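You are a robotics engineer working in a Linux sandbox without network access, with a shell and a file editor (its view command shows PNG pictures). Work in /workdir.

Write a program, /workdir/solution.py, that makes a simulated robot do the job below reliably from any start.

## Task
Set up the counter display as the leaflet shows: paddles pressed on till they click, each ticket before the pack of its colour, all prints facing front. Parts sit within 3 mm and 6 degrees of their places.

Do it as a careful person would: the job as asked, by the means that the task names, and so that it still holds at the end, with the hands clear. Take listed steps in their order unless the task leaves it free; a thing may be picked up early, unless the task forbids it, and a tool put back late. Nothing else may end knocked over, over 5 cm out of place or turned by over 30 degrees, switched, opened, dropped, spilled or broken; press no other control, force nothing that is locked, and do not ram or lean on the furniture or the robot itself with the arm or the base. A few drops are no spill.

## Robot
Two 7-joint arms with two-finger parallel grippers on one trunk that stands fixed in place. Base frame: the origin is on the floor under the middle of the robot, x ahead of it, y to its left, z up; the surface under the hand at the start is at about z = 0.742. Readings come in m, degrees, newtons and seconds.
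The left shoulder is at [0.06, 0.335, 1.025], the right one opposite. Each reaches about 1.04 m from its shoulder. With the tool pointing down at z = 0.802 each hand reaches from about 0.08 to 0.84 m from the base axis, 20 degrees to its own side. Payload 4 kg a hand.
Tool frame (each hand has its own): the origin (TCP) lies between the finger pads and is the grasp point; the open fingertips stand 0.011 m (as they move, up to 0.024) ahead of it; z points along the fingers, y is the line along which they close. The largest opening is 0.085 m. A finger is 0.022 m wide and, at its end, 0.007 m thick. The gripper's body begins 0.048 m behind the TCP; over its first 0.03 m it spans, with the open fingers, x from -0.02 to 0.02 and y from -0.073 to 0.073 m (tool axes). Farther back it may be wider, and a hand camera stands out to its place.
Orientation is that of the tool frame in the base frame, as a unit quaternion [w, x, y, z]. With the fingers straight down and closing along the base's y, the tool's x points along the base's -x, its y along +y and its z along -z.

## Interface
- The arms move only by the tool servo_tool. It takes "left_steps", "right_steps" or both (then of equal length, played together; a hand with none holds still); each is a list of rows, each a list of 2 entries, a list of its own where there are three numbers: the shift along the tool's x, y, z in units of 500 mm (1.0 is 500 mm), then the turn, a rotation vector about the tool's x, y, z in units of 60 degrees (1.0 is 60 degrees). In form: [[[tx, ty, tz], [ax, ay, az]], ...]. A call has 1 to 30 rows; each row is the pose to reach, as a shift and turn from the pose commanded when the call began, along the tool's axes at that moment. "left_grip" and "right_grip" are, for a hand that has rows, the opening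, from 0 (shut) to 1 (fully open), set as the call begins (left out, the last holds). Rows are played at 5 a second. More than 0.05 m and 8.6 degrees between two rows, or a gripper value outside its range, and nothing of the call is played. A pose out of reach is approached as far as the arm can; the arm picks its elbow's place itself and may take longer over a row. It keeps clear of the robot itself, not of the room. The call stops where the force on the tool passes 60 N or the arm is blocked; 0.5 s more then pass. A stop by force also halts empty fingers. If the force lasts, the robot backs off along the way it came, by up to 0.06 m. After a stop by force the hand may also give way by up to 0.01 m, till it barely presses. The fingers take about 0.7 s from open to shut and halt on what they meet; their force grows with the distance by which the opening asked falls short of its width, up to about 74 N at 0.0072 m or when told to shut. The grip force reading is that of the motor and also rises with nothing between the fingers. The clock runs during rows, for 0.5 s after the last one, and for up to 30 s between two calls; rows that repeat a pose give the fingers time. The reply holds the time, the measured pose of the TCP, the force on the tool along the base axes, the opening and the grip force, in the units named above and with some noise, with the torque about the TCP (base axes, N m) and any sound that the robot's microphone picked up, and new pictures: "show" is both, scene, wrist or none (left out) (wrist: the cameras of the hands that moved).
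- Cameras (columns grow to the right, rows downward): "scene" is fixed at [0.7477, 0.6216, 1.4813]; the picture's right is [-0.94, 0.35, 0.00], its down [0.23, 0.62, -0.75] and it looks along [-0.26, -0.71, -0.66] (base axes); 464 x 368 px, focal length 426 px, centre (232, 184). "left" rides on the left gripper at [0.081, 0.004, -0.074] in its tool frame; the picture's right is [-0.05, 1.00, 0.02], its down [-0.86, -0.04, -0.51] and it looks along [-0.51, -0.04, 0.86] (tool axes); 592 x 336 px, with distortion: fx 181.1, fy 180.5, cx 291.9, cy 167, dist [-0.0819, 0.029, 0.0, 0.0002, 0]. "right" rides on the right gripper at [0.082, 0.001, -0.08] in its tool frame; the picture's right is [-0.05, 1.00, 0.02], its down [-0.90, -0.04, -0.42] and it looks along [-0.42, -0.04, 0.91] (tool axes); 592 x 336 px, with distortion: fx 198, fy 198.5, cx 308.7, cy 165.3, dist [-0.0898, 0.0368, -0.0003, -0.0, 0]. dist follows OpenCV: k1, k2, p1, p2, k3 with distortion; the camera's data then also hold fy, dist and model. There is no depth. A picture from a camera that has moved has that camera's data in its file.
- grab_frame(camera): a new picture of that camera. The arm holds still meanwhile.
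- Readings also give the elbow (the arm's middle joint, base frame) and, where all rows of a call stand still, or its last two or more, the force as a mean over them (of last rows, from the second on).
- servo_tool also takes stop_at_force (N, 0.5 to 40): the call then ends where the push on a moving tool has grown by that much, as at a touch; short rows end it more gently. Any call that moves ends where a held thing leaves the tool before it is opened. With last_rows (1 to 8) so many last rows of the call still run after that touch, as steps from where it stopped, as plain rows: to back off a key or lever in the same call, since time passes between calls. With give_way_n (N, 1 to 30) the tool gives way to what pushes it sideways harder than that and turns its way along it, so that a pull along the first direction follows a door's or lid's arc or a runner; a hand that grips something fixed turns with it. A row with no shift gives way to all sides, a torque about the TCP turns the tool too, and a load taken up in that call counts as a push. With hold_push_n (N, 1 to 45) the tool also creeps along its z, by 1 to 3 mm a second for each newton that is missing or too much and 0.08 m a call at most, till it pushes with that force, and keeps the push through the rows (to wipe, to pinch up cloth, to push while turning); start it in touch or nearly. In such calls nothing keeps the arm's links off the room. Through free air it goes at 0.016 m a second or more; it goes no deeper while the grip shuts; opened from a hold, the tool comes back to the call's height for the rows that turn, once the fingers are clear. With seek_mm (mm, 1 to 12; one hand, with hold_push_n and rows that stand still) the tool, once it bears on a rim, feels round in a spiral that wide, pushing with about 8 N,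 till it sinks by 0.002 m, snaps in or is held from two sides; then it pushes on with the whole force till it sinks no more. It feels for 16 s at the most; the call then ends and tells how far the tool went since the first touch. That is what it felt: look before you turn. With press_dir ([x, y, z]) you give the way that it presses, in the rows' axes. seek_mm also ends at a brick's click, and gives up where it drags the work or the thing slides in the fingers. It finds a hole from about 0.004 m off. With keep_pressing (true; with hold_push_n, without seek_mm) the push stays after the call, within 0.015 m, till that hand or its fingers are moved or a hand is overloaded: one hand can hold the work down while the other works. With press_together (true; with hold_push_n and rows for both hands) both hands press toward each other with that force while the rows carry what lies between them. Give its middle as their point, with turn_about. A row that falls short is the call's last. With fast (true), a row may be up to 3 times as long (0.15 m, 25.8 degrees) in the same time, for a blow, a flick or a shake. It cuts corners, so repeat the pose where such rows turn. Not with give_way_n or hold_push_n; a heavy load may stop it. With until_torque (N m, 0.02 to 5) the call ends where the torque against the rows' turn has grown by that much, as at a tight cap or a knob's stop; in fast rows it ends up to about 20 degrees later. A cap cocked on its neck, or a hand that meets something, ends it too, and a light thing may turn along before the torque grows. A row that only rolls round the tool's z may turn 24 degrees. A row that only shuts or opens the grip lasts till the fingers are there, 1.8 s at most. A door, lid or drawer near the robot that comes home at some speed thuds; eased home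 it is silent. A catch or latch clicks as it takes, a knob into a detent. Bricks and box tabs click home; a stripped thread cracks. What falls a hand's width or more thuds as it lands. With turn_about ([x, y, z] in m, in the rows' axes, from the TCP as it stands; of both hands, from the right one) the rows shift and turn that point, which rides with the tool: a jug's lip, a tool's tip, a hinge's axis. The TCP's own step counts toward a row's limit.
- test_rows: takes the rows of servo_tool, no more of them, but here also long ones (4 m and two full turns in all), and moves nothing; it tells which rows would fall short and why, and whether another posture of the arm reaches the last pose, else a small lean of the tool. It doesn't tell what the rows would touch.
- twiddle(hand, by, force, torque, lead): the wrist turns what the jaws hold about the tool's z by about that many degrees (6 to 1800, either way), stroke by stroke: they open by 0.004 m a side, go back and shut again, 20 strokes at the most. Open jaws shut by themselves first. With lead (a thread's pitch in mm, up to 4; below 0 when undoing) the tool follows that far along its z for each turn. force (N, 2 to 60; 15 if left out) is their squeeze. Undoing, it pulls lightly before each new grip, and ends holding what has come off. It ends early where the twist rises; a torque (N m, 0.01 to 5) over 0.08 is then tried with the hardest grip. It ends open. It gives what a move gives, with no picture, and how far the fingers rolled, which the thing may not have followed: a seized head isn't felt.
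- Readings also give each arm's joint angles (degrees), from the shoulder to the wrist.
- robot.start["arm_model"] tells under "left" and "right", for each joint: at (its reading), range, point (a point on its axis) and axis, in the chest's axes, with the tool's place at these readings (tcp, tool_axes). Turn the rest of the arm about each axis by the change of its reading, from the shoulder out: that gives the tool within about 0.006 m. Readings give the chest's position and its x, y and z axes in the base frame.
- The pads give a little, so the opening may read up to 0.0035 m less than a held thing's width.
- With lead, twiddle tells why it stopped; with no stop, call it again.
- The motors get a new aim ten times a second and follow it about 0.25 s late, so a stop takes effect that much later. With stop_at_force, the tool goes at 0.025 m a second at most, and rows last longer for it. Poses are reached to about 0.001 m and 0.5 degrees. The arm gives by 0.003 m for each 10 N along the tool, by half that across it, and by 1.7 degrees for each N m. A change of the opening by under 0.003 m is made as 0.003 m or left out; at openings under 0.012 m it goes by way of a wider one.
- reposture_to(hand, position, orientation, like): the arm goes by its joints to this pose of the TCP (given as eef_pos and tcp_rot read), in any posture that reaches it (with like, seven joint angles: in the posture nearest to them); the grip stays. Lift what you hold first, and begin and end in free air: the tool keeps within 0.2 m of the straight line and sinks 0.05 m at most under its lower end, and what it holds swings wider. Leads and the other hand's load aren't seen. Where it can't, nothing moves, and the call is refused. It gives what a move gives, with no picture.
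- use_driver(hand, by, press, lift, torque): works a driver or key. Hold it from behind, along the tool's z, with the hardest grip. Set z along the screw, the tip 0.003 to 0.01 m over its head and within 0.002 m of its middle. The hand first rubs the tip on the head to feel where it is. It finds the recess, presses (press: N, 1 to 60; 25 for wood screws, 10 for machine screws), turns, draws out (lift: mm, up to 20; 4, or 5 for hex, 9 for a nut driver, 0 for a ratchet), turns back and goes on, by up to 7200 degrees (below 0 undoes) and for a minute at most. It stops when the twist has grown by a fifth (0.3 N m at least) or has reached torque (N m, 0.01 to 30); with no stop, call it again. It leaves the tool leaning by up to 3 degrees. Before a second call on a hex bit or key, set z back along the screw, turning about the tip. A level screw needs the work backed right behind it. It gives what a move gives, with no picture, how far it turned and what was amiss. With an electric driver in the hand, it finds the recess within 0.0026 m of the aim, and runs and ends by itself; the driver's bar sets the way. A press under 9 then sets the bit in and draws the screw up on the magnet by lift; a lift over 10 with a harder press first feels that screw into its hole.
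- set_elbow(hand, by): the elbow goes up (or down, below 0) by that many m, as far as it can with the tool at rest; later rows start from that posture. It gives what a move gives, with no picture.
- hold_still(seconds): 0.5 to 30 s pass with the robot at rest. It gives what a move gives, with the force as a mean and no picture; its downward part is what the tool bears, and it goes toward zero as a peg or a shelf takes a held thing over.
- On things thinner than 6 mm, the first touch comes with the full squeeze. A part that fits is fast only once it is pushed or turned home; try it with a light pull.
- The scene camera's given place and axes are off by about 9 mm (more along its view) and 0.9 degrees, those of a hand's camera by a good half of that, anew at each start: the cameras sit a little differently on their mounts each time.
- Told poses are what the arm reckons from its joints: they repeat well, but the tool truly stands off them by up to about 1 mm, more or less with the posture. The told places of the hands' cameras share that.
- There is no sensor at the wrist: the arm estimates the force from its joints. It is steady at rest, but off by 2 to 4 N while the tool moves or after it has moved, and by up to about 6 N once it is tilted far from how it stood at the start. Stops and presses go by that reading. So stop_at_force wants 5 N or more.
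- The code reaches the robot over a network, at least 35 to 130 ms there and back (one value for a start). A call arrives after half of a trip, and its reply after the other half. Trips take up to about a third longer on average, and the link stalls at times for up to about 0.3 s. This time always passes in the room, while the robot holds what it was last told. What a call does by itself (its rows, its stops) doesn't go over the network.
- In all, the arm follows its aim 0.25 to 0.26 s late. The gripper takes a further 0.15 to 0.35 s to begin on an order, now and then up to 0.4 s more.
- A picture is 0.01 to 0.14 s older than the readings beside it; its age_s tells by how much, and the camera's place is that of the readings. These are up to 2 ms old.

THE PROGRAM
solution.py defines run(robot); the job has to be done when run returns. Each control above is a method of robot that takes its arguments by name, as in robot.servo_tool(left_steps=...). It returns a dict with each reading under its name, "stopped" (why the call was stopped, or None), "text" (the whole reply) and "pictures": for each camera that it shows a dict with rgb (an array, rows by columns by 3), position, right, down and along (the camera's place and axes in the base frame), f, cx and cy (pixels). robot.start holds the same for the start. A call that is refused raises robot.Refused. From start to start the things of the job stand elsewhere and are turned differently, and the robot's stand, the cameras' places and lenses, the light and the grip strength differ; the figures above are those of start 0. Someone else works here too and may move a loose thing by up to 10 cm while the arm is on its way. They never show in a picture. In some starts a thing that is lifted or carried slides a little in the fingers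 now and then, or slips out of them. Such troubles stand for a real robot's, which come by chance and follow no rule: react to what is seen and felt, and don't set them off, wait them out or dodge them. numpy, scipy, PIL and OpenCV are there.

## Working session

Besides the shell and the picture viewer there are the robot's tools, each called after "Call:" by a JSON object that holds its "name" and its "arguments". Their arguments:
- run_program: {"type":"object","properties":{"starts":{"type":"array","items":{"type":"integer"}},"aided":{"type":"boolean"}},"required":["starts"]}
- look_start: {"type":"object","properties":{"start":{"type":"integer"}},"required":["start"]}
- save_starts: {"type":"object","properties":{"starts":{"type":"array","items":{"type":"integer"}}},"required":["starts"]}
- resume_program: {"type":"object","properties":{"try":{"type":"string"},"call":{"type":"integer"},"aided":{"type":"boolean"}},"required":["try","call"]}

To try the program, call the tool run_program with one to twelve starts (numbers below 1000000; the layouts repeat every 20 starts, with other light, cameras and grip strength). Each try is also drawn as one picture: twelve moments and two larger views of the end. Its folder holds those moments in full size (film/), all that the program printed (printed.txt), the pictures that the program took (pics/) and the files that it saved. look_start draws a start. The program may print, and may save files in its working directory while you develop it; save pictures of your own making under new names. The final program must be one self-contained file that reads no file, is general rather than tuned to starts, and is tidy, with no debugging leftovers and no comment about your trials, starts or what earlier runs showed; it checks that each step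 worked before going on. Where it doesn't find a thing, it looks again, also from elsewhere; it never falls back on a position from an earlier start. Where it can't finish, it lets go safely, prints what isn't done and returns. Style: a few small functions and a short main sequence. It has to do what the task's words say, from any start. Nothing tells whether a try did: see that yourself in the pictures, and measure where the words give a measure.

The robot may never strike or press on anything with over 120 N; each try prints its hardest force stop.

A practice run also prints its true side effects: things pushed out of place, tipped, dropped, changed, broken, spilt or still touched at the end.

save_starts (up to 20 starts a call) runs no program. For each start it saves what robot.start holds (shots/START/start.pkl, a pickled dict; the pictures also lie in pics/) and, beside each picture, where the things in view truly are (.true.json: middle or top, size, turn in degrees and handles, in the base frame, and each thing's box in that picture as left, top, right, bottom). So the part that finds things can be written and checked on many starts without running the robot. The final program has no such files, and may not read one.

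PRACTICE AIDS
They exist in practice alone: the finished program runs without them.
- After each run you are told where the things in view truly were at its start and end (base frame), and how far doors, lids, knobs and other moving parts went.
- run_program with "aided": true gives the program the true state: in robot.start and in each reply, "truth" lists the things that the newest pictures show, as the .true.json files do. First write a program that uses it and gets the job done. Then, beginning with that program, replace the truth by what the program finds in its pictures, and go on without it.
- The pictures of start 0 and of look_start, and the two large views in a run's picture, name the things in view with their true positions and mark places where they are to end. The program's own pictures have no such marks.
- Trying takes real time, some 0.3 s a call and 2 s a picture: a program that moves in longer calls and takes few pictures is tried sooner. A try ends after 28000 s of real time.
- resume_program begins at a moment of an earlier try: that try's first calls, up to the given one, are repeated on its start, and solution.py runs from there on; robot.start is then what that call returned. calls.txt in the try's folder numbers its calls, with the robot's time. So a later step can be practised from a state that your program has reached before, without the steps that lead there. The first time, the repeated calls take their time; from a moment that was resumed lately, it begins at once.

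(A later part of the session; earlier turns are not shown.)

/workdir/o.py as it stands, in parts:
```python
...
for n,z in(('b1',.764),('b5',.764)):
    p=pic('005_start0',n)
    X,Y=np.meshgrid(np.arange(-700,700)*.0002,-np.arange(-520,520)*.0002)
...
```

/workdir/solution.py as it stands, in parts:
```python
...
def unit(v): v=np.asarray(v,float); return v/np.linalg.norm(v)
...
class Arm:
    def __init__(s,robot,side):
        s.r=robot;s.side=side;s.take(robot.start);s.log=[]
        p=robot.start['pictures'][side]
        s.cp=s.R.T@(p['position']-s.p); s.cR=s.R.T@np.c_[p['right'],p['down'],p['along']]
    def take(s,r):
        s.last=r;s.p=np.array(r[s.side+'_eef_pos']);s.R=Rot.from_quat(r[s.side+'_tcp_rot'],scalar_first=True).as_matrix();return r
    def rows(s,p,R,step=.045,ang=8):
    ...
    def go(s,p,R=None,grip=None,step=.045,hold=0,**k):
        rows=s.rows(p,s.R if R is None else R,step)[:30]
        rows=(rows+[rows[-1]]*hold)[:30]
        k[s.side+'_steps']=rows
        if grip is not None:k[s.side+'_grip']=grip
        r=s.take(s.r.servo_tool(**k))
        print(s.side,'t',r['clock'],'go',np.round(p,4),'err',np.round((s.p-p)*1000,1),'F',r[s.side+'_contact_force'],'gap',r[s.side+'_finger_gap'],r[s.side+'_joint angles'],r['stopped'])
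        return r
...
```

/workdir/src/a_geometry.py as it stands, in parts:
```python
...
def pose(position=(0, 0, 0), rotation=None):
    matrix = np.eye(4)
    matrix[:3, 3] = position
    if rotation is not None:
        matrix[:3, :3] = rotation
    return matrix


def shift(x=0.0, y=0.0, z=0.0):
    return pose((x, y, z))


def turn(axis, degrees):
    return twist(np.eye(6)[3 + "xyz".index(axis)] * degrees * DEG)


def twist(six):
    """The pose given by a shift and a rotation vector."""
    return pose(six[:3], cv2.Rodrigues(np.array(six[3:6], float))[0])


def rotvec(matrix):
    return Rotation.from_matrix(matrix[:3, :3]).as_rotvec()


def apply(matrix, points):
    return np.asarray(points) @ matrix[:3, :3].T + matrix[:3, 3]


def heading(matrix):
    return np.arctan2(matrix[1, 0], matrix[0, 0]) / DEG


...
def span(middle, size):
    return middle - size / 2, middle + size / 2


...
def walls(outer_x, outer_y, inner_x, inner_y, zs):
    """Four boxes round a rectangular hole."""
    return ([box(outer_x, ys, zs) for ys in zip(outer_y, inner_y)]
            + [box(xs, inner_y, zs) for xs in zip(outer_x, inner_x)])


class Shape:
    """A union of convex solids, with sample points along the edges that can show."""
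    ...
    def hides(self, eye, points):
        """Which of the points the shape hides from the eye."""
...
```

View /workdir/pics/m.png

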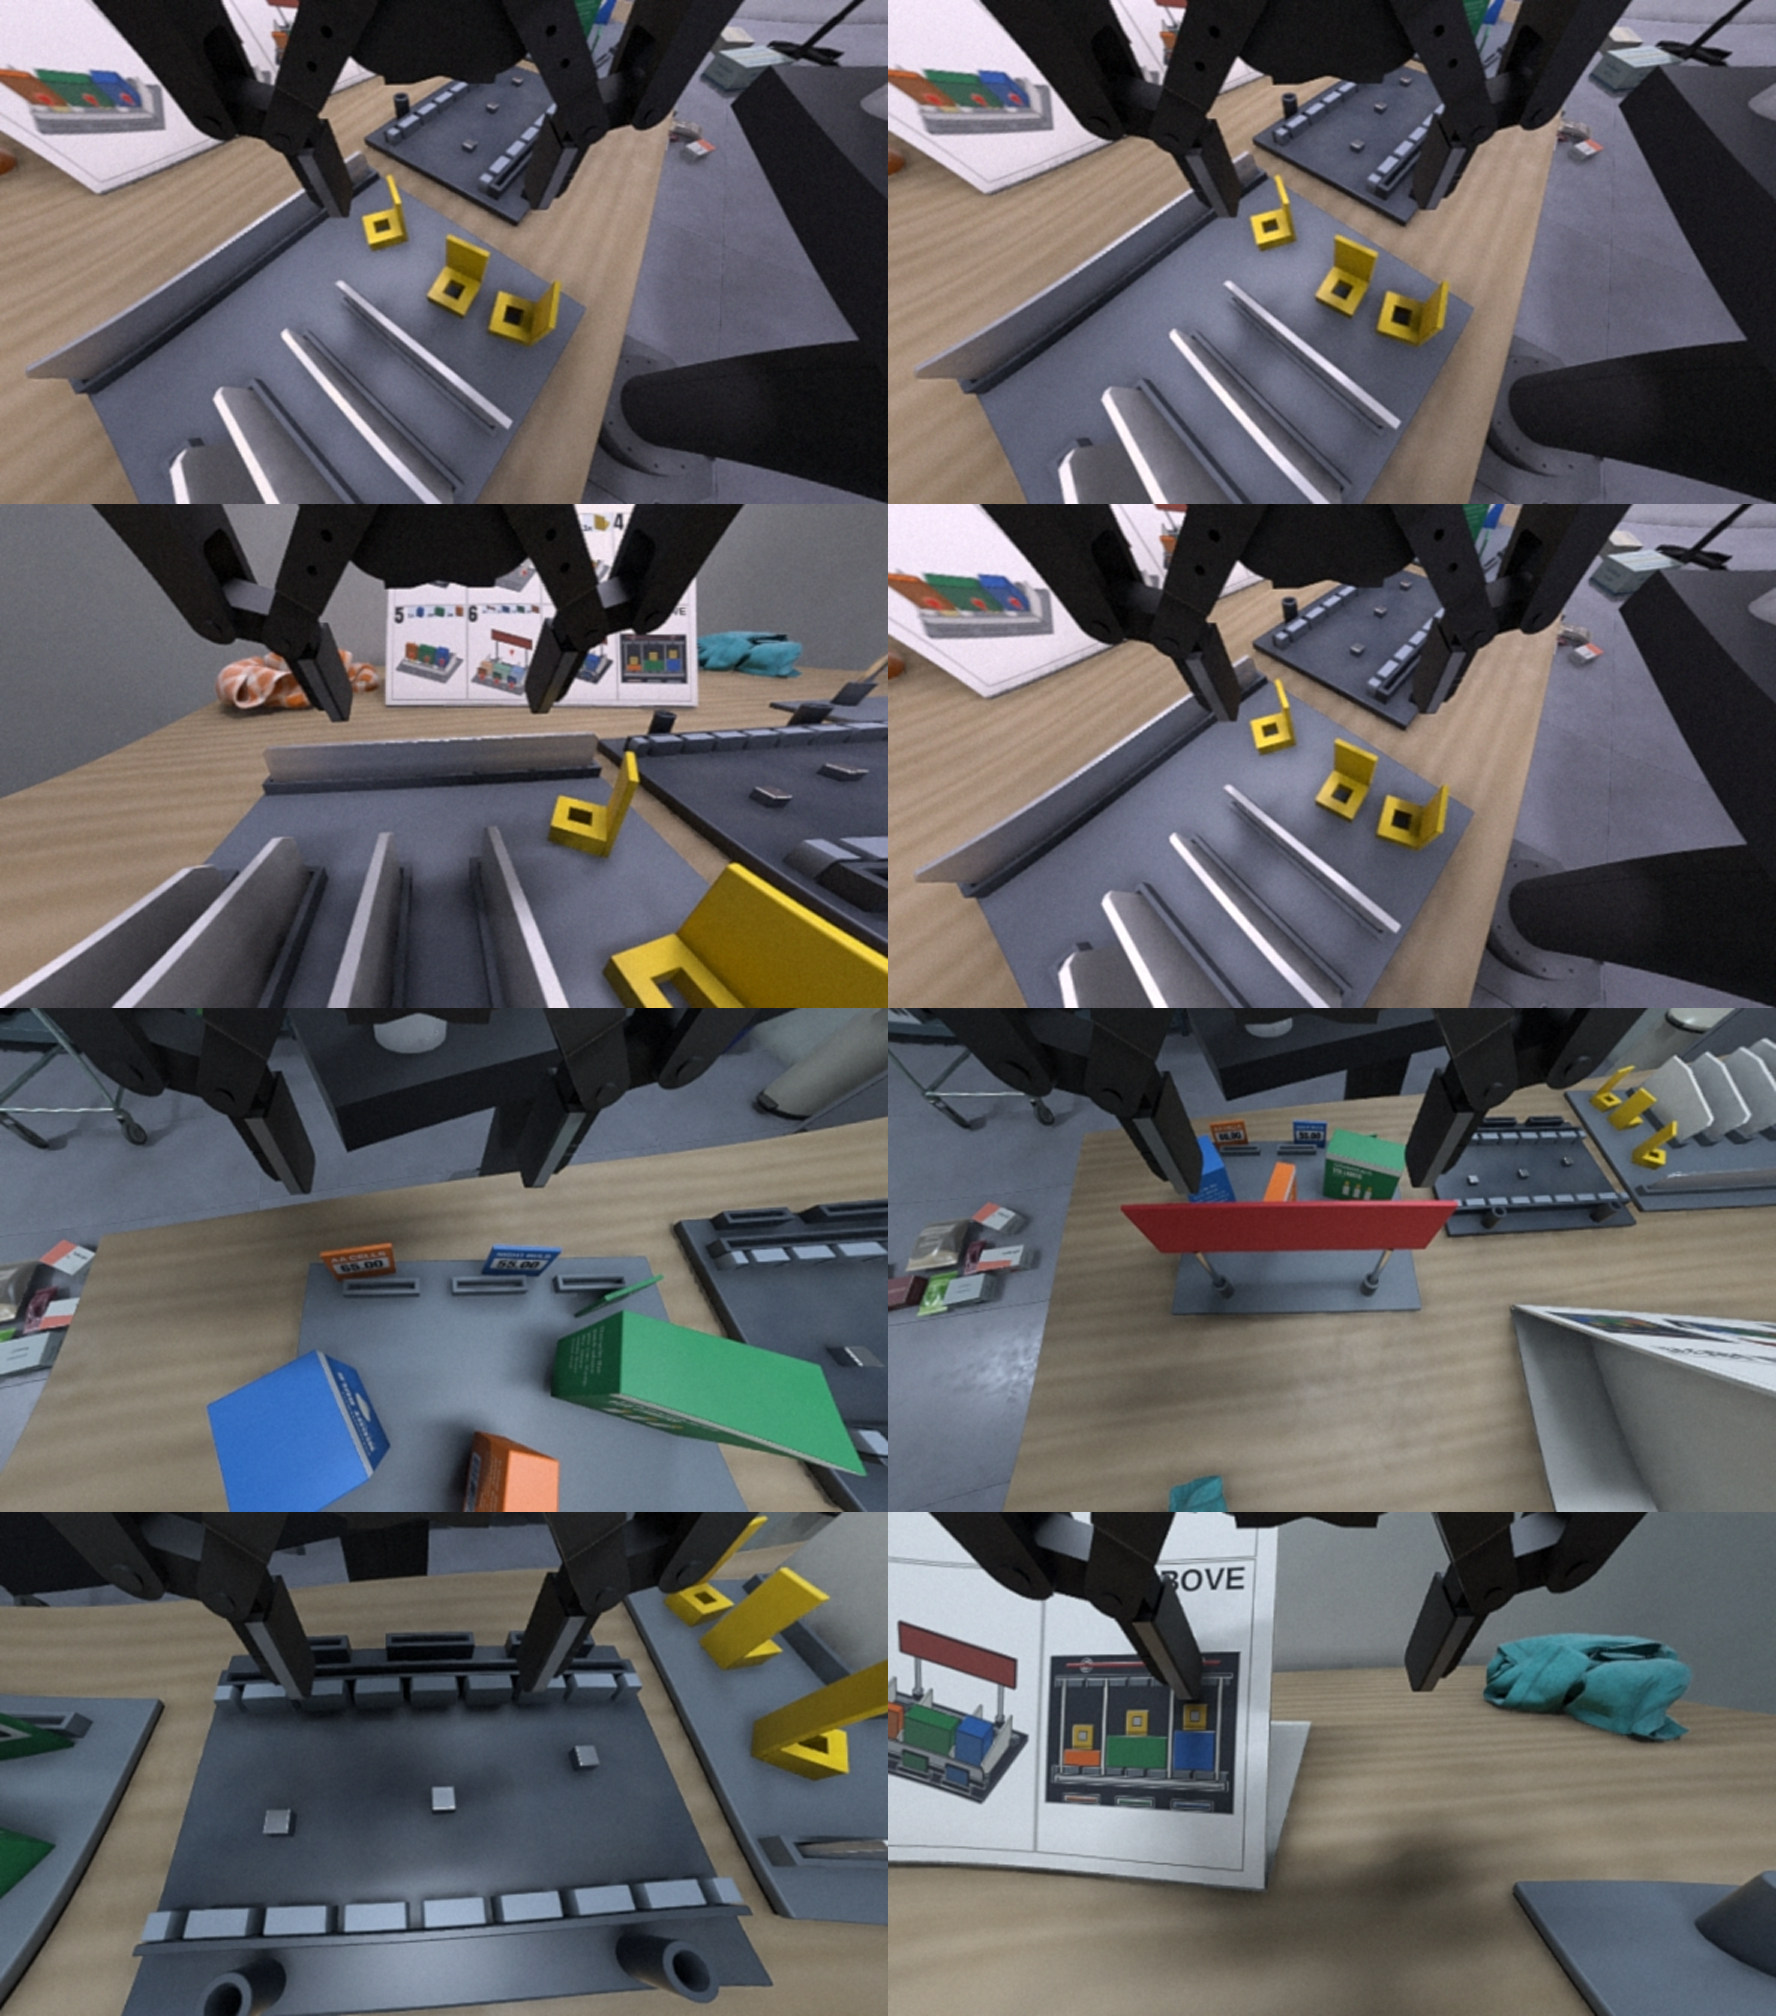

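```bash
cd /workdir; head -20 runs/006_start0/printed.txt | cut -c1-330 | sed 's/F \[[^]]*\] gap [0-9.]*//'
```

```text
right t 1.6 go [ 0.4  -0.45  1.05] err [-0.1  0.2 -0.1]  [-76.2, 34.2, -92.0, 95.9, 34.1, 86.0, 161.2] None
left t 3.1 go [0.58 0.13 0.93] err [-0.6  0.2  0. ]  [1.7, 44.4, -38.5, 71.3, 26.9, 73.1, 162.1] None
left t 4.6 go [0.57 0.1  0.85] err [ 0.4  0.5 -0.5]  [5.6, 49.7, -36.1, 77.1, 30.4, 62.8, 156.3] None
left t 7.3 go [0.56 0.07 0.85] err [-0.1  1.2 -0.5]  [-1.0, 88.9, -111.8, 75.9, 94.5, 111.1, 175.3] None
left t 8.2 go [0.56 0.2  0.85] err [   0.  -128.8   -0.3]  [-1.0, 88.8, -111.7, 75.9, 94.4, 111.1, 175.3] None
left t 9.1 go [0.59 0.27 0.83] err [ -30.3 -196.6   18.8]  [-1.4, 88.9, -111.6, 76.2, 94.4, 111.0, 175.3] None
left t 10.0 go [0.56 0.09 0.85] err [ -0.2 -16.5  -1.1]  [-1.4, 88.9, -111.6, 76.2, 94.4, 111.0, 175.3] None
left t 10.8 go [0.66 0.11 0.85] err [-100.2  -36.5   -1.1]  [-1.4, 88.9, -111.6, 76.2, 94.4, 111.0, 175.3] None
left t 11.7 go [0.7  0.15 0.82] err [-140.2  -76.5   28.9]  [-1.4, 88.9, -111.6, 76.2, 94.4, 111.0, 175.3] None
left t 12.6 go [0.56 0.08 0.85] err [-0.2 -6.5 -1.1]  [-1.4, 88.9, -111.6, 76.2, 94.4, 111.0, 175.3] None
left t 18.3 go [0.55 0.1  0.84] err [ 0.5 -0.2  0.4]  [-8.3, 74.0, -86.8, 81.0, 73.6, 89.6, -2.4] None
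left t 20.4 go [0.55 0.1  0.84] err [-0.1  0.2 -0.2]  [-8.4, 76.4, -90.4, 81.4, 76.7, 92.4, 31.8] None
left t 22.4 go [ 0.55 -0.1   0.87] err [ 0.1  0.1 -0.1]  [21.5, 75.9, -86.9, 47.5, 77.5, 97.3, 35.6] None
left t 25.7 go [ 0.55 -0.12  0.86] err [0.4 0.  0.4]  [24.7, 75.3, -81.1, 43.0, 73.3, 94.7, -47.6] None
left t 29.2 go [ 0.56 -0.12  0.86] err [0.2 0.1 0.7]  [25.9, 73.5, -73.9, 40.3, 67.4, 92.6, -134.1] None
left t 34.0 go [ 0.54 -0.12  0.85] err [-0.7 -0.2 -0.6]  [65.4, 74.3, 84.4, 50.0, -74.4, 96.1, -175.5] None
left t 36.0 go [ 0.49 -0.12  0.82] err [ 0.4  0.2 -0.8]  [95.8, 79.2, 90.9, 99.0, -92.1, 61.7, -153.6] None
left t 38.0 go [ 0.56 -0.11  0.81] err [ 0.1 -0.2  0.4]  [63.1, 77.1, 82.2, 49.6, -75.1, 92.6, -174.1] None
left t 39.4 go [ 0.56 -0.11  0.9 ] err [ -0.6  -0.2 -19.2]  [62.0, 76.2, 96.3, 44.8, -84.5, 104.0, -175.4] None
left t 41.7 go [0.66 0.11 0.83] err [-0.3 -0.5 -0.6]  [61.2, 82.0, 96.3, 99.5, -107.3, 80.3, -117.6] None
```

```bash
cd /workdir
cat > src/c_vision.py <<'E'


# ---------------------------------------------------------------- pictures and model fitting

class View:
    """One picture of a hand camera, with what is needed to project into it."""

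    def __init__(self, arm, picture):
        self.arm, self.lens = arm, picture
        self.rgb = cv2.GaussianBlur(np.asarray(picture["rgb"], np.float32), (0, 0), 0.5)
        axes = np.column_stack([picture[key] for key in ("right", "down", "along")])
        self.told = pose(picture["position"], Rotation.from_matrix(axes).as_matrix())
        self.tool, self.hand = arm.tool, hand_shape(round(arm.gap, 3))

    @property
    def camera(self):
        return self.told @ self.arm.mount_error

    def pixels(self, points):
        """Pixels of points given in the camera's frame."""
        depth = np.maximum(points[..., 2], 0.01)
        x, y = points[..., 0] / depth, points[..., 1] / depth
        k1, k2, p1, p2, k3 = self.lens.get("dist", np.zeros(5))
        r2 = np.minimum(x * x + y * y, 2.2)
        gain = 1 + r2 * (k1 + r2 * (k2 + r2 * k3))
        u = x * gain + 2 * p1 * x * y + p2 * (r2 + 2 * x * x)
        v = y * gain + 2 * p2 * x * y + p1 * (r2 + 2 * y * y)
        lens = self.lens
        return np.stack([lens["f"] * u + lens["cx"], lens.get("fy", lens["f"]) * v + lens["cy"]], -1)

    def frames(self, points, margin=4):
        """Which of the points (camera frame) fall within the picture."""
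        pixels = self.pixels(points)
        inside = (pixels > margin) & (pixels < np.array(self.rgb.shape[1::-1]) - 1 - margin)
        return inside.all(-1) & (norm(points[..., :2], axis=-1) < 1.45 * points[..., 2])

    def sees(self, points, blockers=()):
        """Which of the points (camera frame) neither the hand nor the blockers (shape, pose) hide."""
        seen = self.frames(points)
        for shape, place in [(self.hand, self.tool), *blockers]:
            into = inv(place) @ self.camera
            seen[seen] = ~shape.hides(into[:3, 3], apply(into, points[seen]))
        return seen

    def edges(self, shape, relative, blockers):
        """Indices of the shape's edge samples that show, at this pose in the camera's frame."""
        eye = inv(relative)[:3, 3]
        rays = eye - shape.points
        one, two = (rays * shape.one).sum(1) > 0, (rays * shape.two).sum(1) > 0
        sharp = (shape.one * shape.two).sum(1) < 0.8
        index = np.flatnonzero((one != two) | (one & sharp))
        index = index[self.sees(apply(relative, shape.points[index]), blockers)]
        return index[~shape.hides(eye, shape.points[index])]

    def match(self, shape, relative, index, reach):
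        """Seek a picture edge within reach pixels across each sample: pixel, normal, offset, strength, length."""
        points = apply(relative, shape.points[index])
        pixels = self.pixels(points)
        along = self.pixels(points + shape.tangents[index] @ relative[:3, :3].T) - pixels
        length, along = norm(along, axis=1), unit(along)
        normal = along[:, ::-1] * (1, -1)
        steps = np.arange(-reach - 1, reach + 1.1, 0.5)
        line = pixels[:, None] + steps[:, None] * normal[:, None]
        profile = sum(sample(self.rgb, line + side * along[:, None]) for side in (-1.2, 0, 1.2)) / 3
        slope = norm(profile[:, 2:] - profile[:, :-2], axis=2)
        before, peak, after = slope[:, :-2], slope[:, 1:-1], slope[:, 2:]
        offsets = steps[2:-2] + 0.25 * (after - before) / np.maximum(2 * peak - before - after, 1e-6)
        peak = peak * ((peak >= before) & (peak > after) & (peak > 3.5))
        best = np.arange(len(index)), np.argmax(np.sqrt(peak) * np.exp(-(steps[2:-2] / reach) ** 2), 1)
        return pixels, normal, np.where(peak[best] > 0, offsets[best], reach), peak[best], length


def sample(image, pixels):
    """The image's values at a 2-D array of pixels."""
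    if not pixels.size:
        return np.zeros(pixels.shape[:-1] + image.shape[2:])
    return cv2.remap(image, pixels.astype(np.float32), None, cv2.INTER_CUBIC, borderMode=cv2.BORDER_REPLICATE)


def fit(sights, relatives, spread, reaches):
    """Adjust parameters until the model's edges lie on those of the pictures.

    sights lists (view, shape, blockers); relatives(x) gives each shape's pose in its camera's frame;
    spread is how far each parameter is expected to be from zero.
    Returns the parameters and the share of the visible edges that the pictures bear out.
    """
    spread = np.asarray(spread, float)
    x = np.zeros(len(spread))
    for reach in reaches:
        now = np.array(relatives(x))
        rates = np.array([np.array(relatives(x + step)) - now for step in np.diag(spread) * 1e-3]) * 1e3
        rows = []
        for k, (view, shape, blockers) in enumerate(sights):
            index = view.edges(shape, now[k], blockers)
            pixels, normal, *found = view.match(shape, now[k], index, reach)
            points = apply(now[k], shape.points[index])
            pull = ((view.pixels(points + 1e-5 * np.eye(3)[:, None]) - pixels) * normal).sum(2).T * 1e5
            lever = pull[:, :, None] * np.c_[shape.points[index], np.ones(len(index))][:, None]
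            rows.append((lever.reshape(-1, 12) @ rates[:, k, :3].reshape(-1, 12).T, *found))
        jacobian, offset, strength, length = map(np.concatenate, zip(*rows))
        trust = np.minimum(length / 3, 1) * np.minimum(strength / 25, 1)
        step = np.zeros(len(x))
        for width in np.geomspace(reach / 2, max(0.3, reach / 8), 5):
            weight = trust / (width ** 2 + (offset - jacobian @ step) ** 2)
            step = np.linalg.solve((jacobian.T * weight) @ jacobian + 4 * np.eye(len(x)),
                                   jacobian.T @ (weight * offset) - 4 * x / spread)
        x = x + step * spread
    agrees = (strength > 0) & (abs(offset - jacobian @ step) < 0.7)
    return x, length @ agrees / (length.sum() + 20)
E
cat > src/b_models.py <<'E'
from functools import lru_cache
def fingertip(gap):
    """How far the fingertips stand ahead of the TCP at this opening."""
    return np.sqrt(0.0575 ** 2 - (gap / 2 - 0.0057) ** 2) - 0.033

@lru_cache(None)
def hand_shape(gap):
    y, z = gap / 2 / MM, fingertip(gap) / MM
    finger = [box((-11, 11), (y, y + 7.5), (z - 38, z)),
              np.vstack([box((-8, 8), (y + 6, y + 9), [z - 14]), box((-8, 8), (y + 2, y + 14), (z - 38, z - 20))]),
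              np.vstack([box((-19.5, 19.5), (y + 1, y + 14), [z - 39]), box((-19.5, 19.5), (6, 20), [-78])]),
              np.vstack([box((-14, 14), (y + 14, y + 31), [z - 45]), box((-14, 14), (45, 70), [-72 - y / 3])])]
    return Shape(finger + [solid * (1, -1, 1) for solid in finger] + [box((-32, 32), (-40, 40), (-140, -63))], MM)
E
cat > dev.py <<'E'
import glob,pickle,types,sys,time
exec(''.join(open(f).read() for f in sorted(glob.glob('/workdir/src/[a-w]_*.py'))))
np.set_printoptions(precision=2,suppress=True,linewidth=170)
class FA:
    def __init__(s,side): s.side=side;s.mount_error=np.eye(4)
def loadv(run,names,arms):
    out=[]
    for n in names:
        r=pickle.load(open(f'/workdir/runs/{run}/{n}.pkl','rb'));side,p=list(r['pictures'].items())[0]
        a=arms.setdefault(side,FA(side))
        a.tool=pose(r[side+'_eef_pos'],Rotation.from_quat(r[side+'_tcp_rot'],scalar_first=True).as_matrix());a.gap=r[side+'_finger_gap']
        v=View(a,p);v.name=n;v.reply=r;out.append(v)
    return out
def overlay(view,items,z=3,crop=True,size=None,pad=12):
    """items: (shape, relative)"""
    px=[view.pixels(apply(rel,sh.points[view.edges(sh,rel,[])])) for sh,rel in items]
    al=np.vstack(px) if px else np.zeros((0,2));im=(255*(np.asarray(view.lens['rgb'])[...,::-1]/255)**.75).astype('u1')
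    lo=np.array([0,0]);hi=np.array(im.shape[1::-1])
    if crop and len(al): lo=np.maximum(al.min(0)-pad,0).astype(int);hi=np.minimum(al.max(0)+pad,hi).astype(int)
    if size: z=min(size[0]/(hi-lo)[0],size[1]/(hi-lo)[1])
    W,H=size or ((hi-lo)*z).astype(int)
    im=cv2.warpAffine(im,np.array([[z,0,-lo[0]*z],[0,z,-lo[1]*z]],float),(int(W),int(H)),flags=cv2.INTER_CUBIC)
    for k,p in enumerate(px):
        for q in (p-lo)*z: cv2.circle(im,tuple((q*16).astype(int).tolist()),14,[(0,0,255),(0,255,0),(255,0,255),(255,255,0)][k%4],-1,cv2.LINE_AA,4)
    return np.ascontiguousarray(im[::-1,::-1])
def show(ims,cols=2,name='m'):
    H=max(i.shape[0] for i in ims);W=max(i.shape[1] for i in ims)
    ims=[cv2.copyMakeBorder(i if i.ndim==3 else cv2.merge([i]*3),0,H-i.shape[0],0,W-i.shape[1],0) for i in ims]
    while len(ims)%cols: ims.append(ims[0]*0)
    cv2.imwrite(f'/workdir/pics/{name}.png',np.vstack([np.hstack(ims[k:k+cols]) for k in range(0,len(ims),cols)]))
def fitdims(make,D,sights,places,spread,reaches,fixed=(),sd=3.,scale=MM):
    """sights: list of views; places(x)-> relative poses; D dims dict (mm)"""
    spread=np.asarray(spread,float);x=np.zeros(len(spread));keys=[k for k in D if k not in fixed];D=dict(D)
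    for reach in reaches:
        sol=make(types.SimpleNamespace(**D));sh=Shape(sol,scale,1.5*MM)
        own=np.argmin([np.abs((sh.points@p[:,:3].T+p[:,3]).max(-1))+sum(np.min(np.abs(sh.points@p[:,:3].T+p[:,3])+norm(n[:,None]-p[:,:3],axis=2),1) for n in(sh.one,sh.two)) for p in sh.planes],0)
        B=[]
        for i,s in enumerate(sh.solids):
            pts=sh.points[own==i];tg=unit(sh.tangents[own==i]);d=s[None]-pts[:,None];t=(d*tg[:,None]).sum(2);off=norm(d-t[...,None]*tg[:,None],axis=2)
            ab=np.argsort(off,1)[:,:2];r=np.arange(len(pts));ta,tb=t[r,ab[:,0]],t[r,ab[:,1]];W=np.zeros((len(pts),len(s)));W[r,ab[:,0]]=tb/(tb-ta+1e-12);W[r,ab[:,1]]=-ta/(tb-ta+1e-12);B.append(W)
        dP=np.zeros((len(keys),len(sh.points),3))
        for j,k in enumerate(keys):
            s2=make(types.SimpleNamespace(**{**D,k:D[k]+.01}))
            for i in range(len(sol)): dP[j,own==i]=B[i]@((np.asarray(s2[i])-np.asarray(sol[i]))*100*scale)
        now=np.array(places(x));rates=np.array([np.array(places(x+s))-now for s in np.diag(spread)*1e-3])*1e3;rows=[]
        for k,v in enumerate(sights):
            idx=v.edges(sh,now[k],getattr(v,'block',[]));px,n,*f=v.match(sh,now[k],idx,reach);P=apply(now[k],sh.points[idx])
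            pull=((v.pixels(P+1e-5*np.eye(3)[:,None])-px)*n).sum(2).T*1e5
            lever=pull[:,:,None]*np.c_[sh.points[idx],np.ones(len(idx))][:,None]
            rows.append((np.c_[lever.reshape(-1,12)@rates[:,k,:3].reshape(-1,12).T,np.einsum('ni,jni->nj',pull@now[k][:3,:3],dP[:,idx])*sd],*f))
        J,o,st,ln=map(np.concatenate,zip(*rows));tr=np.minimum(ln/3,1)*np.minimum(st/25,1);step=np.zeros(J.shape[1])
        for w in np.geomspace(reach/2,max(.3,reach/8),5):
            W=tr/(w*w+(o-J@step)**2);H=(J.T*W)@J+4*np.eye(len(step));step=np.linalg.solve(H,J.T@(W*o)-4*np.r_[x/spread,np.zeros(len(keys))])
        x=x+step[:len(x)]*spread
        for j,k in enumerate(keys): D[k]+=step[len(x)+j]*sd
        res=abs(o-J@step)
    print('median',np.median(res[st>15]).round(3),'support',np.mean((res<.7)&(st>0)).round(2))
    print({k:round(float(v),2) for k,v in D.items()})
    return x,D,Shape(make(types.SimpleNamespace(**D)),scale)
E
cat > mbase.py <<'E'
from dev import *
arms={}
V=loadv('005_start0','b1 b2 b3 b4 b5 b6'.split(),arms)+loadv('006_start0','a0 a1 a2 a3 a4 a5 c0 c1 c2 c3 c4 c5'.split(),arms)
def make(d):
    e=np.r_[-d.tw,np.ravel([span(d.p*(k-3.5),d.g) for k in range(8)]),d.tw].reshape(-1,2)
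    S=[box((-d.W,d.W),(-d.H,d.H),(-d.T,0))]
    S+=[box(xs,ys,(0,d.th)) for xs in e for ys in((d.f0,d.f1),(d.b0,d.b1))]
    S+=[box((-d.bw,d.bw),(d.b1,d.b2),(0,d.bh))]
    S+=walls((-d.gw,d.gw),(d.g0,d.f0),(-d.gi,d.gi),(d.g1,d.g2),(0,d.gh))
    for x in(d.k1,d.k2,d.k3): S+=walls(span(x,d.ko),span(d.ky,d.koy),span(x,d.ki),span(d.ky,d.kiy),(0,d.kh))
    S+=[rod(x,d.sy,d.sr,(0,d.sh)) for x in(-d.sx,d.sx)]
    S+=[box(span(x,d.u),span(y,d.u),(0,d.uh)) for x,y in((d.x1,d.y1),(d.x2,d.y2),(d.x3,d.y3))]
    return S
D=dict(W=128.7,H=95.2,T=8,tw=123,p=31.5,g=6.5,th=12,f0=-56.5,f1=-46,b0=60,b1=70.5,b2=74,bw=124,bh=12,gw=123,g0=-69,gi=118,g1=-66,g2=-60,gh=12,k1=-77,k2=0,k3=77,ko=54,ky=-87,koy=12,ki=47,kiy=5.5,kh=12,sy=84,sx=78,sr=8,sh=30,u=11,uh=7,x1=-79,x2=0,x3=79,y1=-7,y2=11,y3=21)
B0=shift(.559,-.149,.750)@turn('z',-110)
sh=Shape(make(types.SimpleNamespace(**D)),MM)
side=lambda v:6 if v.arm.side=='left' else 12
pl=lambda x:[inv(v.told@twist(x[side(v):]))@B0@twist(x) for v in V]
sp=[.003]*3+[.001,.001,.02]+([.005]*3+[.01]*3)*2
t=time.time();x,s=fit([(v,sh,[]) for v in V],pl,sp,[12,12,8,8,5,5,3,3]);print(x*1000,s,time.time()-t)
B0=B0@twist(x);arms['left'].mount_error=twist(x[6:]);arms['right'].mount_error=twist(x[12:])
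pl=lambda x:[inv(v.camera@twist(x[side(v):])@twist(x[18+6*k:]))@B0@twist(x) for k,v in enumerate(V)]
x,D,sh=fitdims(make,D,V,pl,sp+([.0003]*3+[.001]*3)*len(V),[5,5,4,4,3,3,2,2,2,1.5,1.5])
print((x*1000).reshape(-1,6));R=pl(x)
B0=B0@twist(x);print(B0[:3,3]*1000,heading(B0))
for a,k in(('left',6),('right',12)): arms[a].mount_error=arms[a].mount_error@twist(x[k:])
pickle.dump(({a:arms[a].mount_error for a in arms},B0,D),open('cal0.pkl','wb'))
show([overlay(V[k],[(sh,R[k])],size=(1300,800)) for k in(10,9)],1)
E
python3 mbase.py
```

```text
[  0.59  -1.85   2.34   1.7   -0.47  -0.01  -1.06  -1.31 -17.16 -16.34  -5.83  11.56   1.28  -2.68  -3.93  -8.94   6.5    0.  ] 0.47287944015710126 1.943073034286499
median 0.206 support 0.81
{'W': 128.42, 'H': 95.22, 'T': 8.61, 'tw': 119.02, 'p': 30.57, 'g': 6.9, 'th': 14.68, 'f0': -55.96, 'f1': -46.63, 'b0': 55.6, 'b1': 65.0, 'b2': 68.75, 'bw': 125.47, 'bh': 7.23, 'gw': 120.18, 'g0': -68.53, 'gi': 115.78, 'g1': -65.99, 'g2': -59.73, 'gh': 13.88, 'k1': -76.51, 'k2': -0.08, 'k3': 76.37, 'ko': 53.12, 'ky': -87.71, 'koy': 11.34, 'ki': 46.79, 'kiy': 5.49, 'kh': 12.75, 'sy': 83.24, 'sx': 76.46, 'sr': 8.44, 'sh': 26.86, 'u': 10.72, 'uh': 8.42, 'x1': -76.5, 'x2': -0.03, 'x3': 76.49, 'y1': -7.48, 'y2': 11.74, 'y3': 19.37}
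[[ 0.05  1.57  0.54 -2.92 -0.21  3.59]
 [ 0.06  2.03  1.86  4.04 -1.43 -2.37]
 [ 0.26  3.25  1.28  8.77 -0.03 -3.78]
 [ 0.06  0.14 -0.09  0.04  0.33  0.15]
 [ 0.14  0.1  -0.05 -1.12  0.57  0.29]
 [-0.21  0.35 -0.43  0.43 -0.12  0.07]
 [ 0.08 -0.    0.08 -1.09 -0.34  0.11]
 [ 0.11  0.06 -0.01 -0.52 -0.39 -0.28]
 [ 0.05 -0.04 -0.22 -0.87  0.92  0.37]
 [-0.   -0.01  0.4  -0.21 -0.42 -0.34]
 [-0.02 -0.15  0.15  0.72 -0.03 -0.23]
 [-0.04 -0.13  0.02  1.95 -0.48 -0.06]
 [ 0.03 -0.25  0.08  0.22 -0.01 -0.37]
 [-0.17  0.06  0.06  0.15 -0.2   0.24]
 [-0.02 -0.11  0.04  0.39  0.17 -0.  ]
 [ 0.04 -0.21 -0.33  0.32  0.13  0.44]
 [-0.12 -0.03  0.17 -0.15  0.38  0.83]
 [ 0.12 -0.06  0.46  0.23  0.42 -0.25]
 [ 0.02  0.07 -0.11  0.07 -0.21 -0.36]
 [-0.05  0.28 -0.18 -0.39 -0.09 -0.26]
 [-0.   -0.04 -0.   -0.04 -0.64 -0.43]]
[ 558.52 -149.5   752.88] -109.79462912141871
```

View /workdir/pics/m.png

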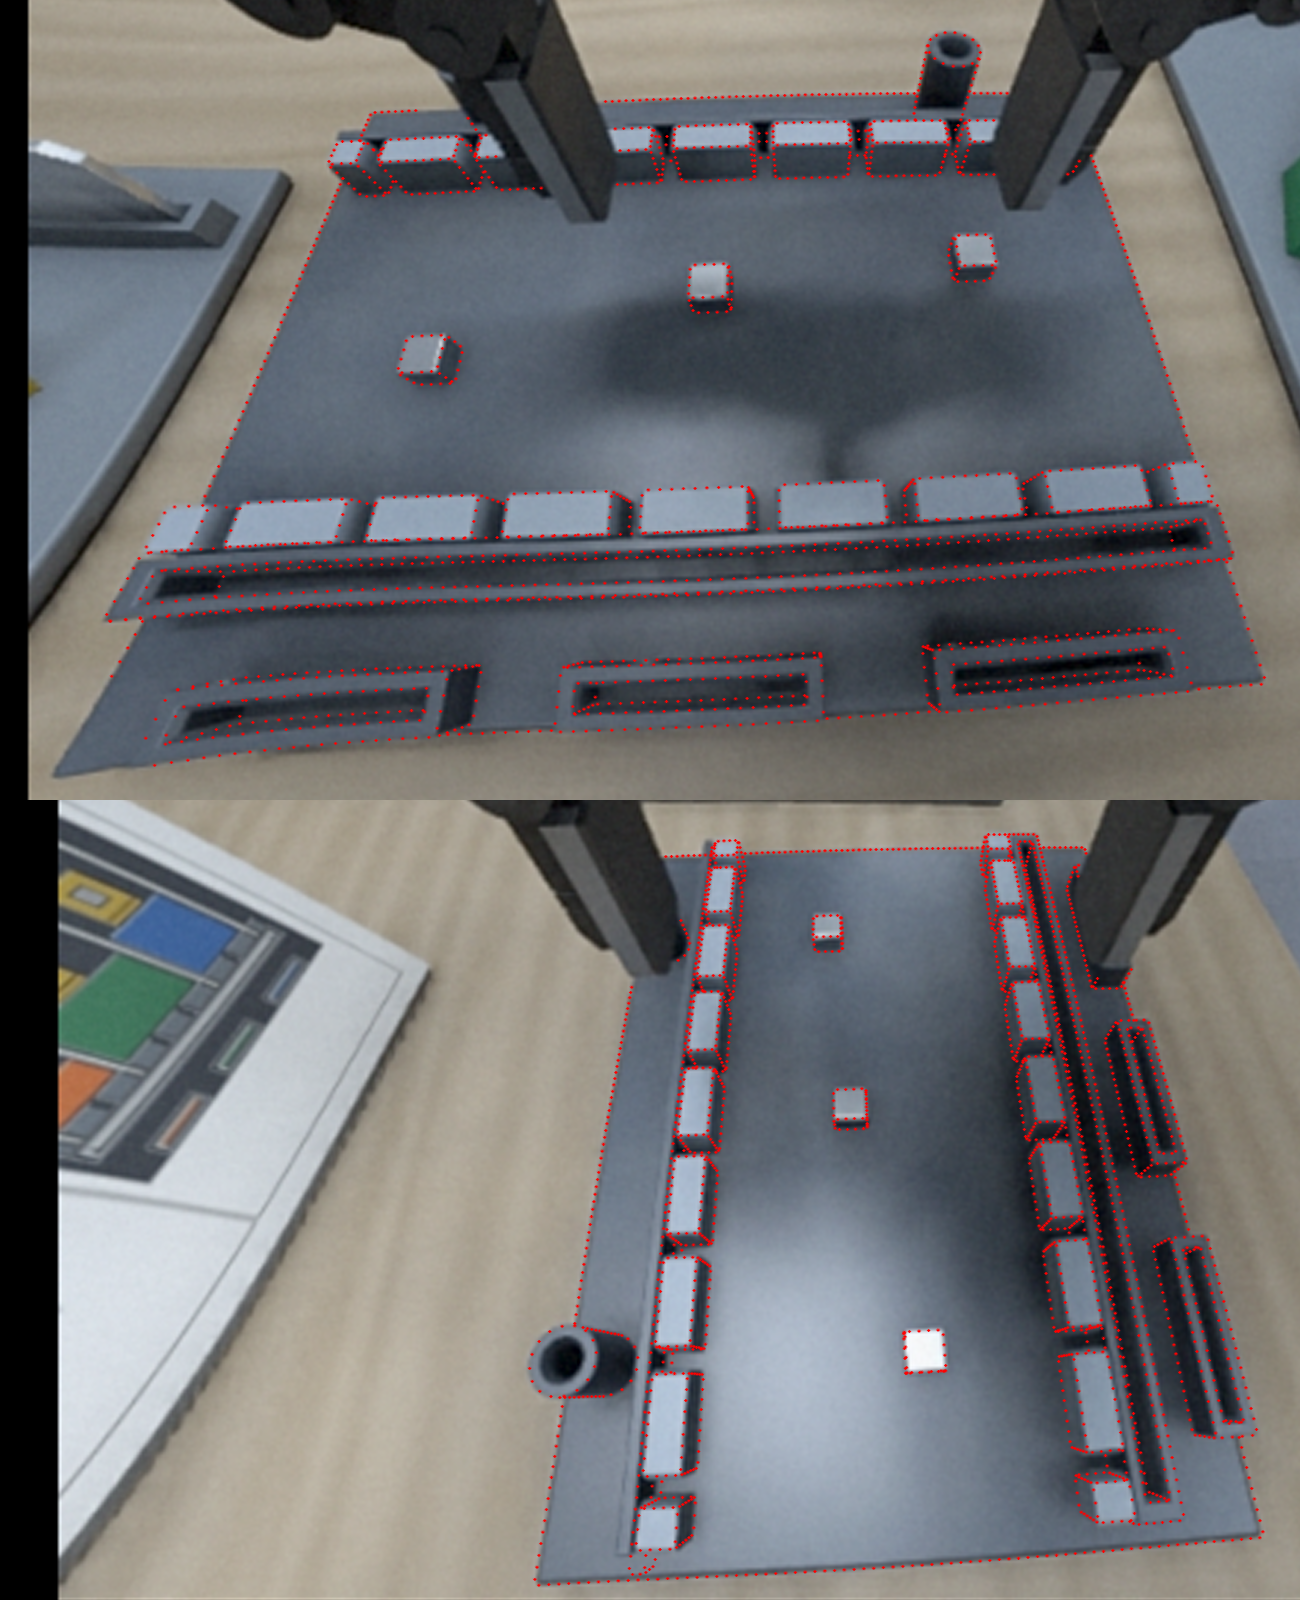

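```bash
cd /workdir; cat > mbase2.py <<'E'
src=open('mbase.py').read().split("D=dict")[0];exec(src)
me,B0,D=pickle.load(open('cal0.pkl','rb'))
for a in me: arms[a].mount_error=me[a]
D={k:v/.955 for k,v in D.items()};D.update(p=32,bw=125,bh=14,b2=72,T=10,g0=-73)
side=lambda v:6 if v.arm.side=='left' else 12
sp=[.003]*3+[.0003,.0003,.02]+([.005]*3+[.01]*3)*2
pl=lambda x:[inv(v.camera@twist(x[side(v):])@twist(x[18+6*k:]))@B0@twist(x)@np.diag([1+x[-1]]*3+[1]) for k,v in enumerate(V)]
x,D,sh=fitdims(make,D,V,pl,sp+([.0003]*3+[.001]*3)*len(V)+[.01],[3,3,2,2,2,1.5,1.5,1.5],fixed=['p'],scale=.955*MM)
print((x[:-1]*1000).reshape(-1,6)[3:].std(0),.955*(1+x[-1]))
B0=B0@twist(x);print(B0[:3,3]*1000,heading(B0),B0[2,:2])
for a,k in(('left',6),('right',12)): arms[a].mount_error=arms[a].mount_error@twist(x[k:]);print(arms[a].mount_error[:3,3]*1000,rotvec(arms[a].mount_error)/DEG)
pickle.dump(({a:arms[a].mount_error for a in arms},B0,D),open('cal1.pkl','wb'))
E
python3 mbase2.py; cat > mp.py <<'E'
from dev import *
arms={}
V={v.name:v for v in loadv('005_start0','b1 b2 b3 b4 b5 b6 g0 g1 d0 d1 d2 d3 l0 l1'.split(),arms)+loadv('006_start0','a0 a1 a2 a3 a4 a5 c0 c1 c2 c3 c4 c5 e0 e1 e2 e9 e10 e11 h0 h1 h2 h3 h4 h5 h6 h7 h8 f0 f1 f2 f3 l2 l3 l4'.split(),arms)}
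me,B0,D=pickle.load(open('cal1.pkl','rb'))
for a in me: arms[a].mount_error=me[a]
def rect(v,T,xs,zs,res=.2):
    X,Z=np.meshgrid(np.arange(*xs,res),np.arange(zs[1],zs[0],-res))
    P=np.stack([X,X*0,Z],-1)*.955*MM
    im=np.clip(sample(v.rgb,v.pixels(apply(inv(v.camera)@T,P))),0,255)[...,::-1].astype('u1').copy()
    for x in range(xs[0],xs[1],10):
        for z in range(zs[0],zs[1],10): cv2.circle(im,(int((x-xs[0])/res),int((zs[1]-z)/res)),2 if x*z==0 else 1,(0,0,255),-1)
    return im
if __name__=='__main__':
    T=shift(.56,.132,.7497)@turn('z',158)
    S=shift(.594,-.497,.7497)@turn('z',-113)
    show([rect(V['e10'],T@shift(0,.002),(-80,80),(-10,70)),rect(V['c0'],T@shift(0,.002),(-80,80),(-10,70)),rect(V['h1'],S,(-130,130),(-10,170),.4),rect(V['h7'],S,(-130,130),(-10,170),.4)])
E
python3 mp.py
```

```text
median 0.207 support 0.81
{'W': 134.43, 'H': 99.67, 'T': 9.01, 'tw': 124.57, 'p': 32.0, 'g': 7.22, 'th': 15.39, 'f0': -58.58, 'f1': -48.82, 'b0': 58.19, 'b1': 68.02, 'b2': 72.29, 'bw': 126.08, 'bh': 10.07, 'gw': 125.78, 'g0': -71.74, 'gi': 121.18, 'g1': -69.08, 'g2': -62.53, 'gh': 14.54, 'k1': -80.07, 'k2': -0.08, 'k3': 79.94, 'ko': 55.6, 'ky': -91.81, 'koy': 11.87, 'ki': 48.97, 'kiy': 5.75, 'kh': 13.35, 'sy': 87.11, 'sx': 80.03, 'sr': 8.83, 'sh': 28.14, 'u': 11.22, 'uh': 8.82, 'x1': -80.06, 'x2': -0.02, 'x3': 80.07, 'y1': -7.82, 'y2': 12.28, 'y3': 20.26}
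[0.09 0.15 0.21 0.68 0.39 0.36] 0.9553336722715906
[ 558.52 -149.49  752.9 ] -109.77907078975491 [ 0. -0.]
[ -1.05   0.75 -15.34] [-0.7  -0.41  0.52]
[ 1.54  0.61 -2.69] [-0.01  0.37 -0.23]
```

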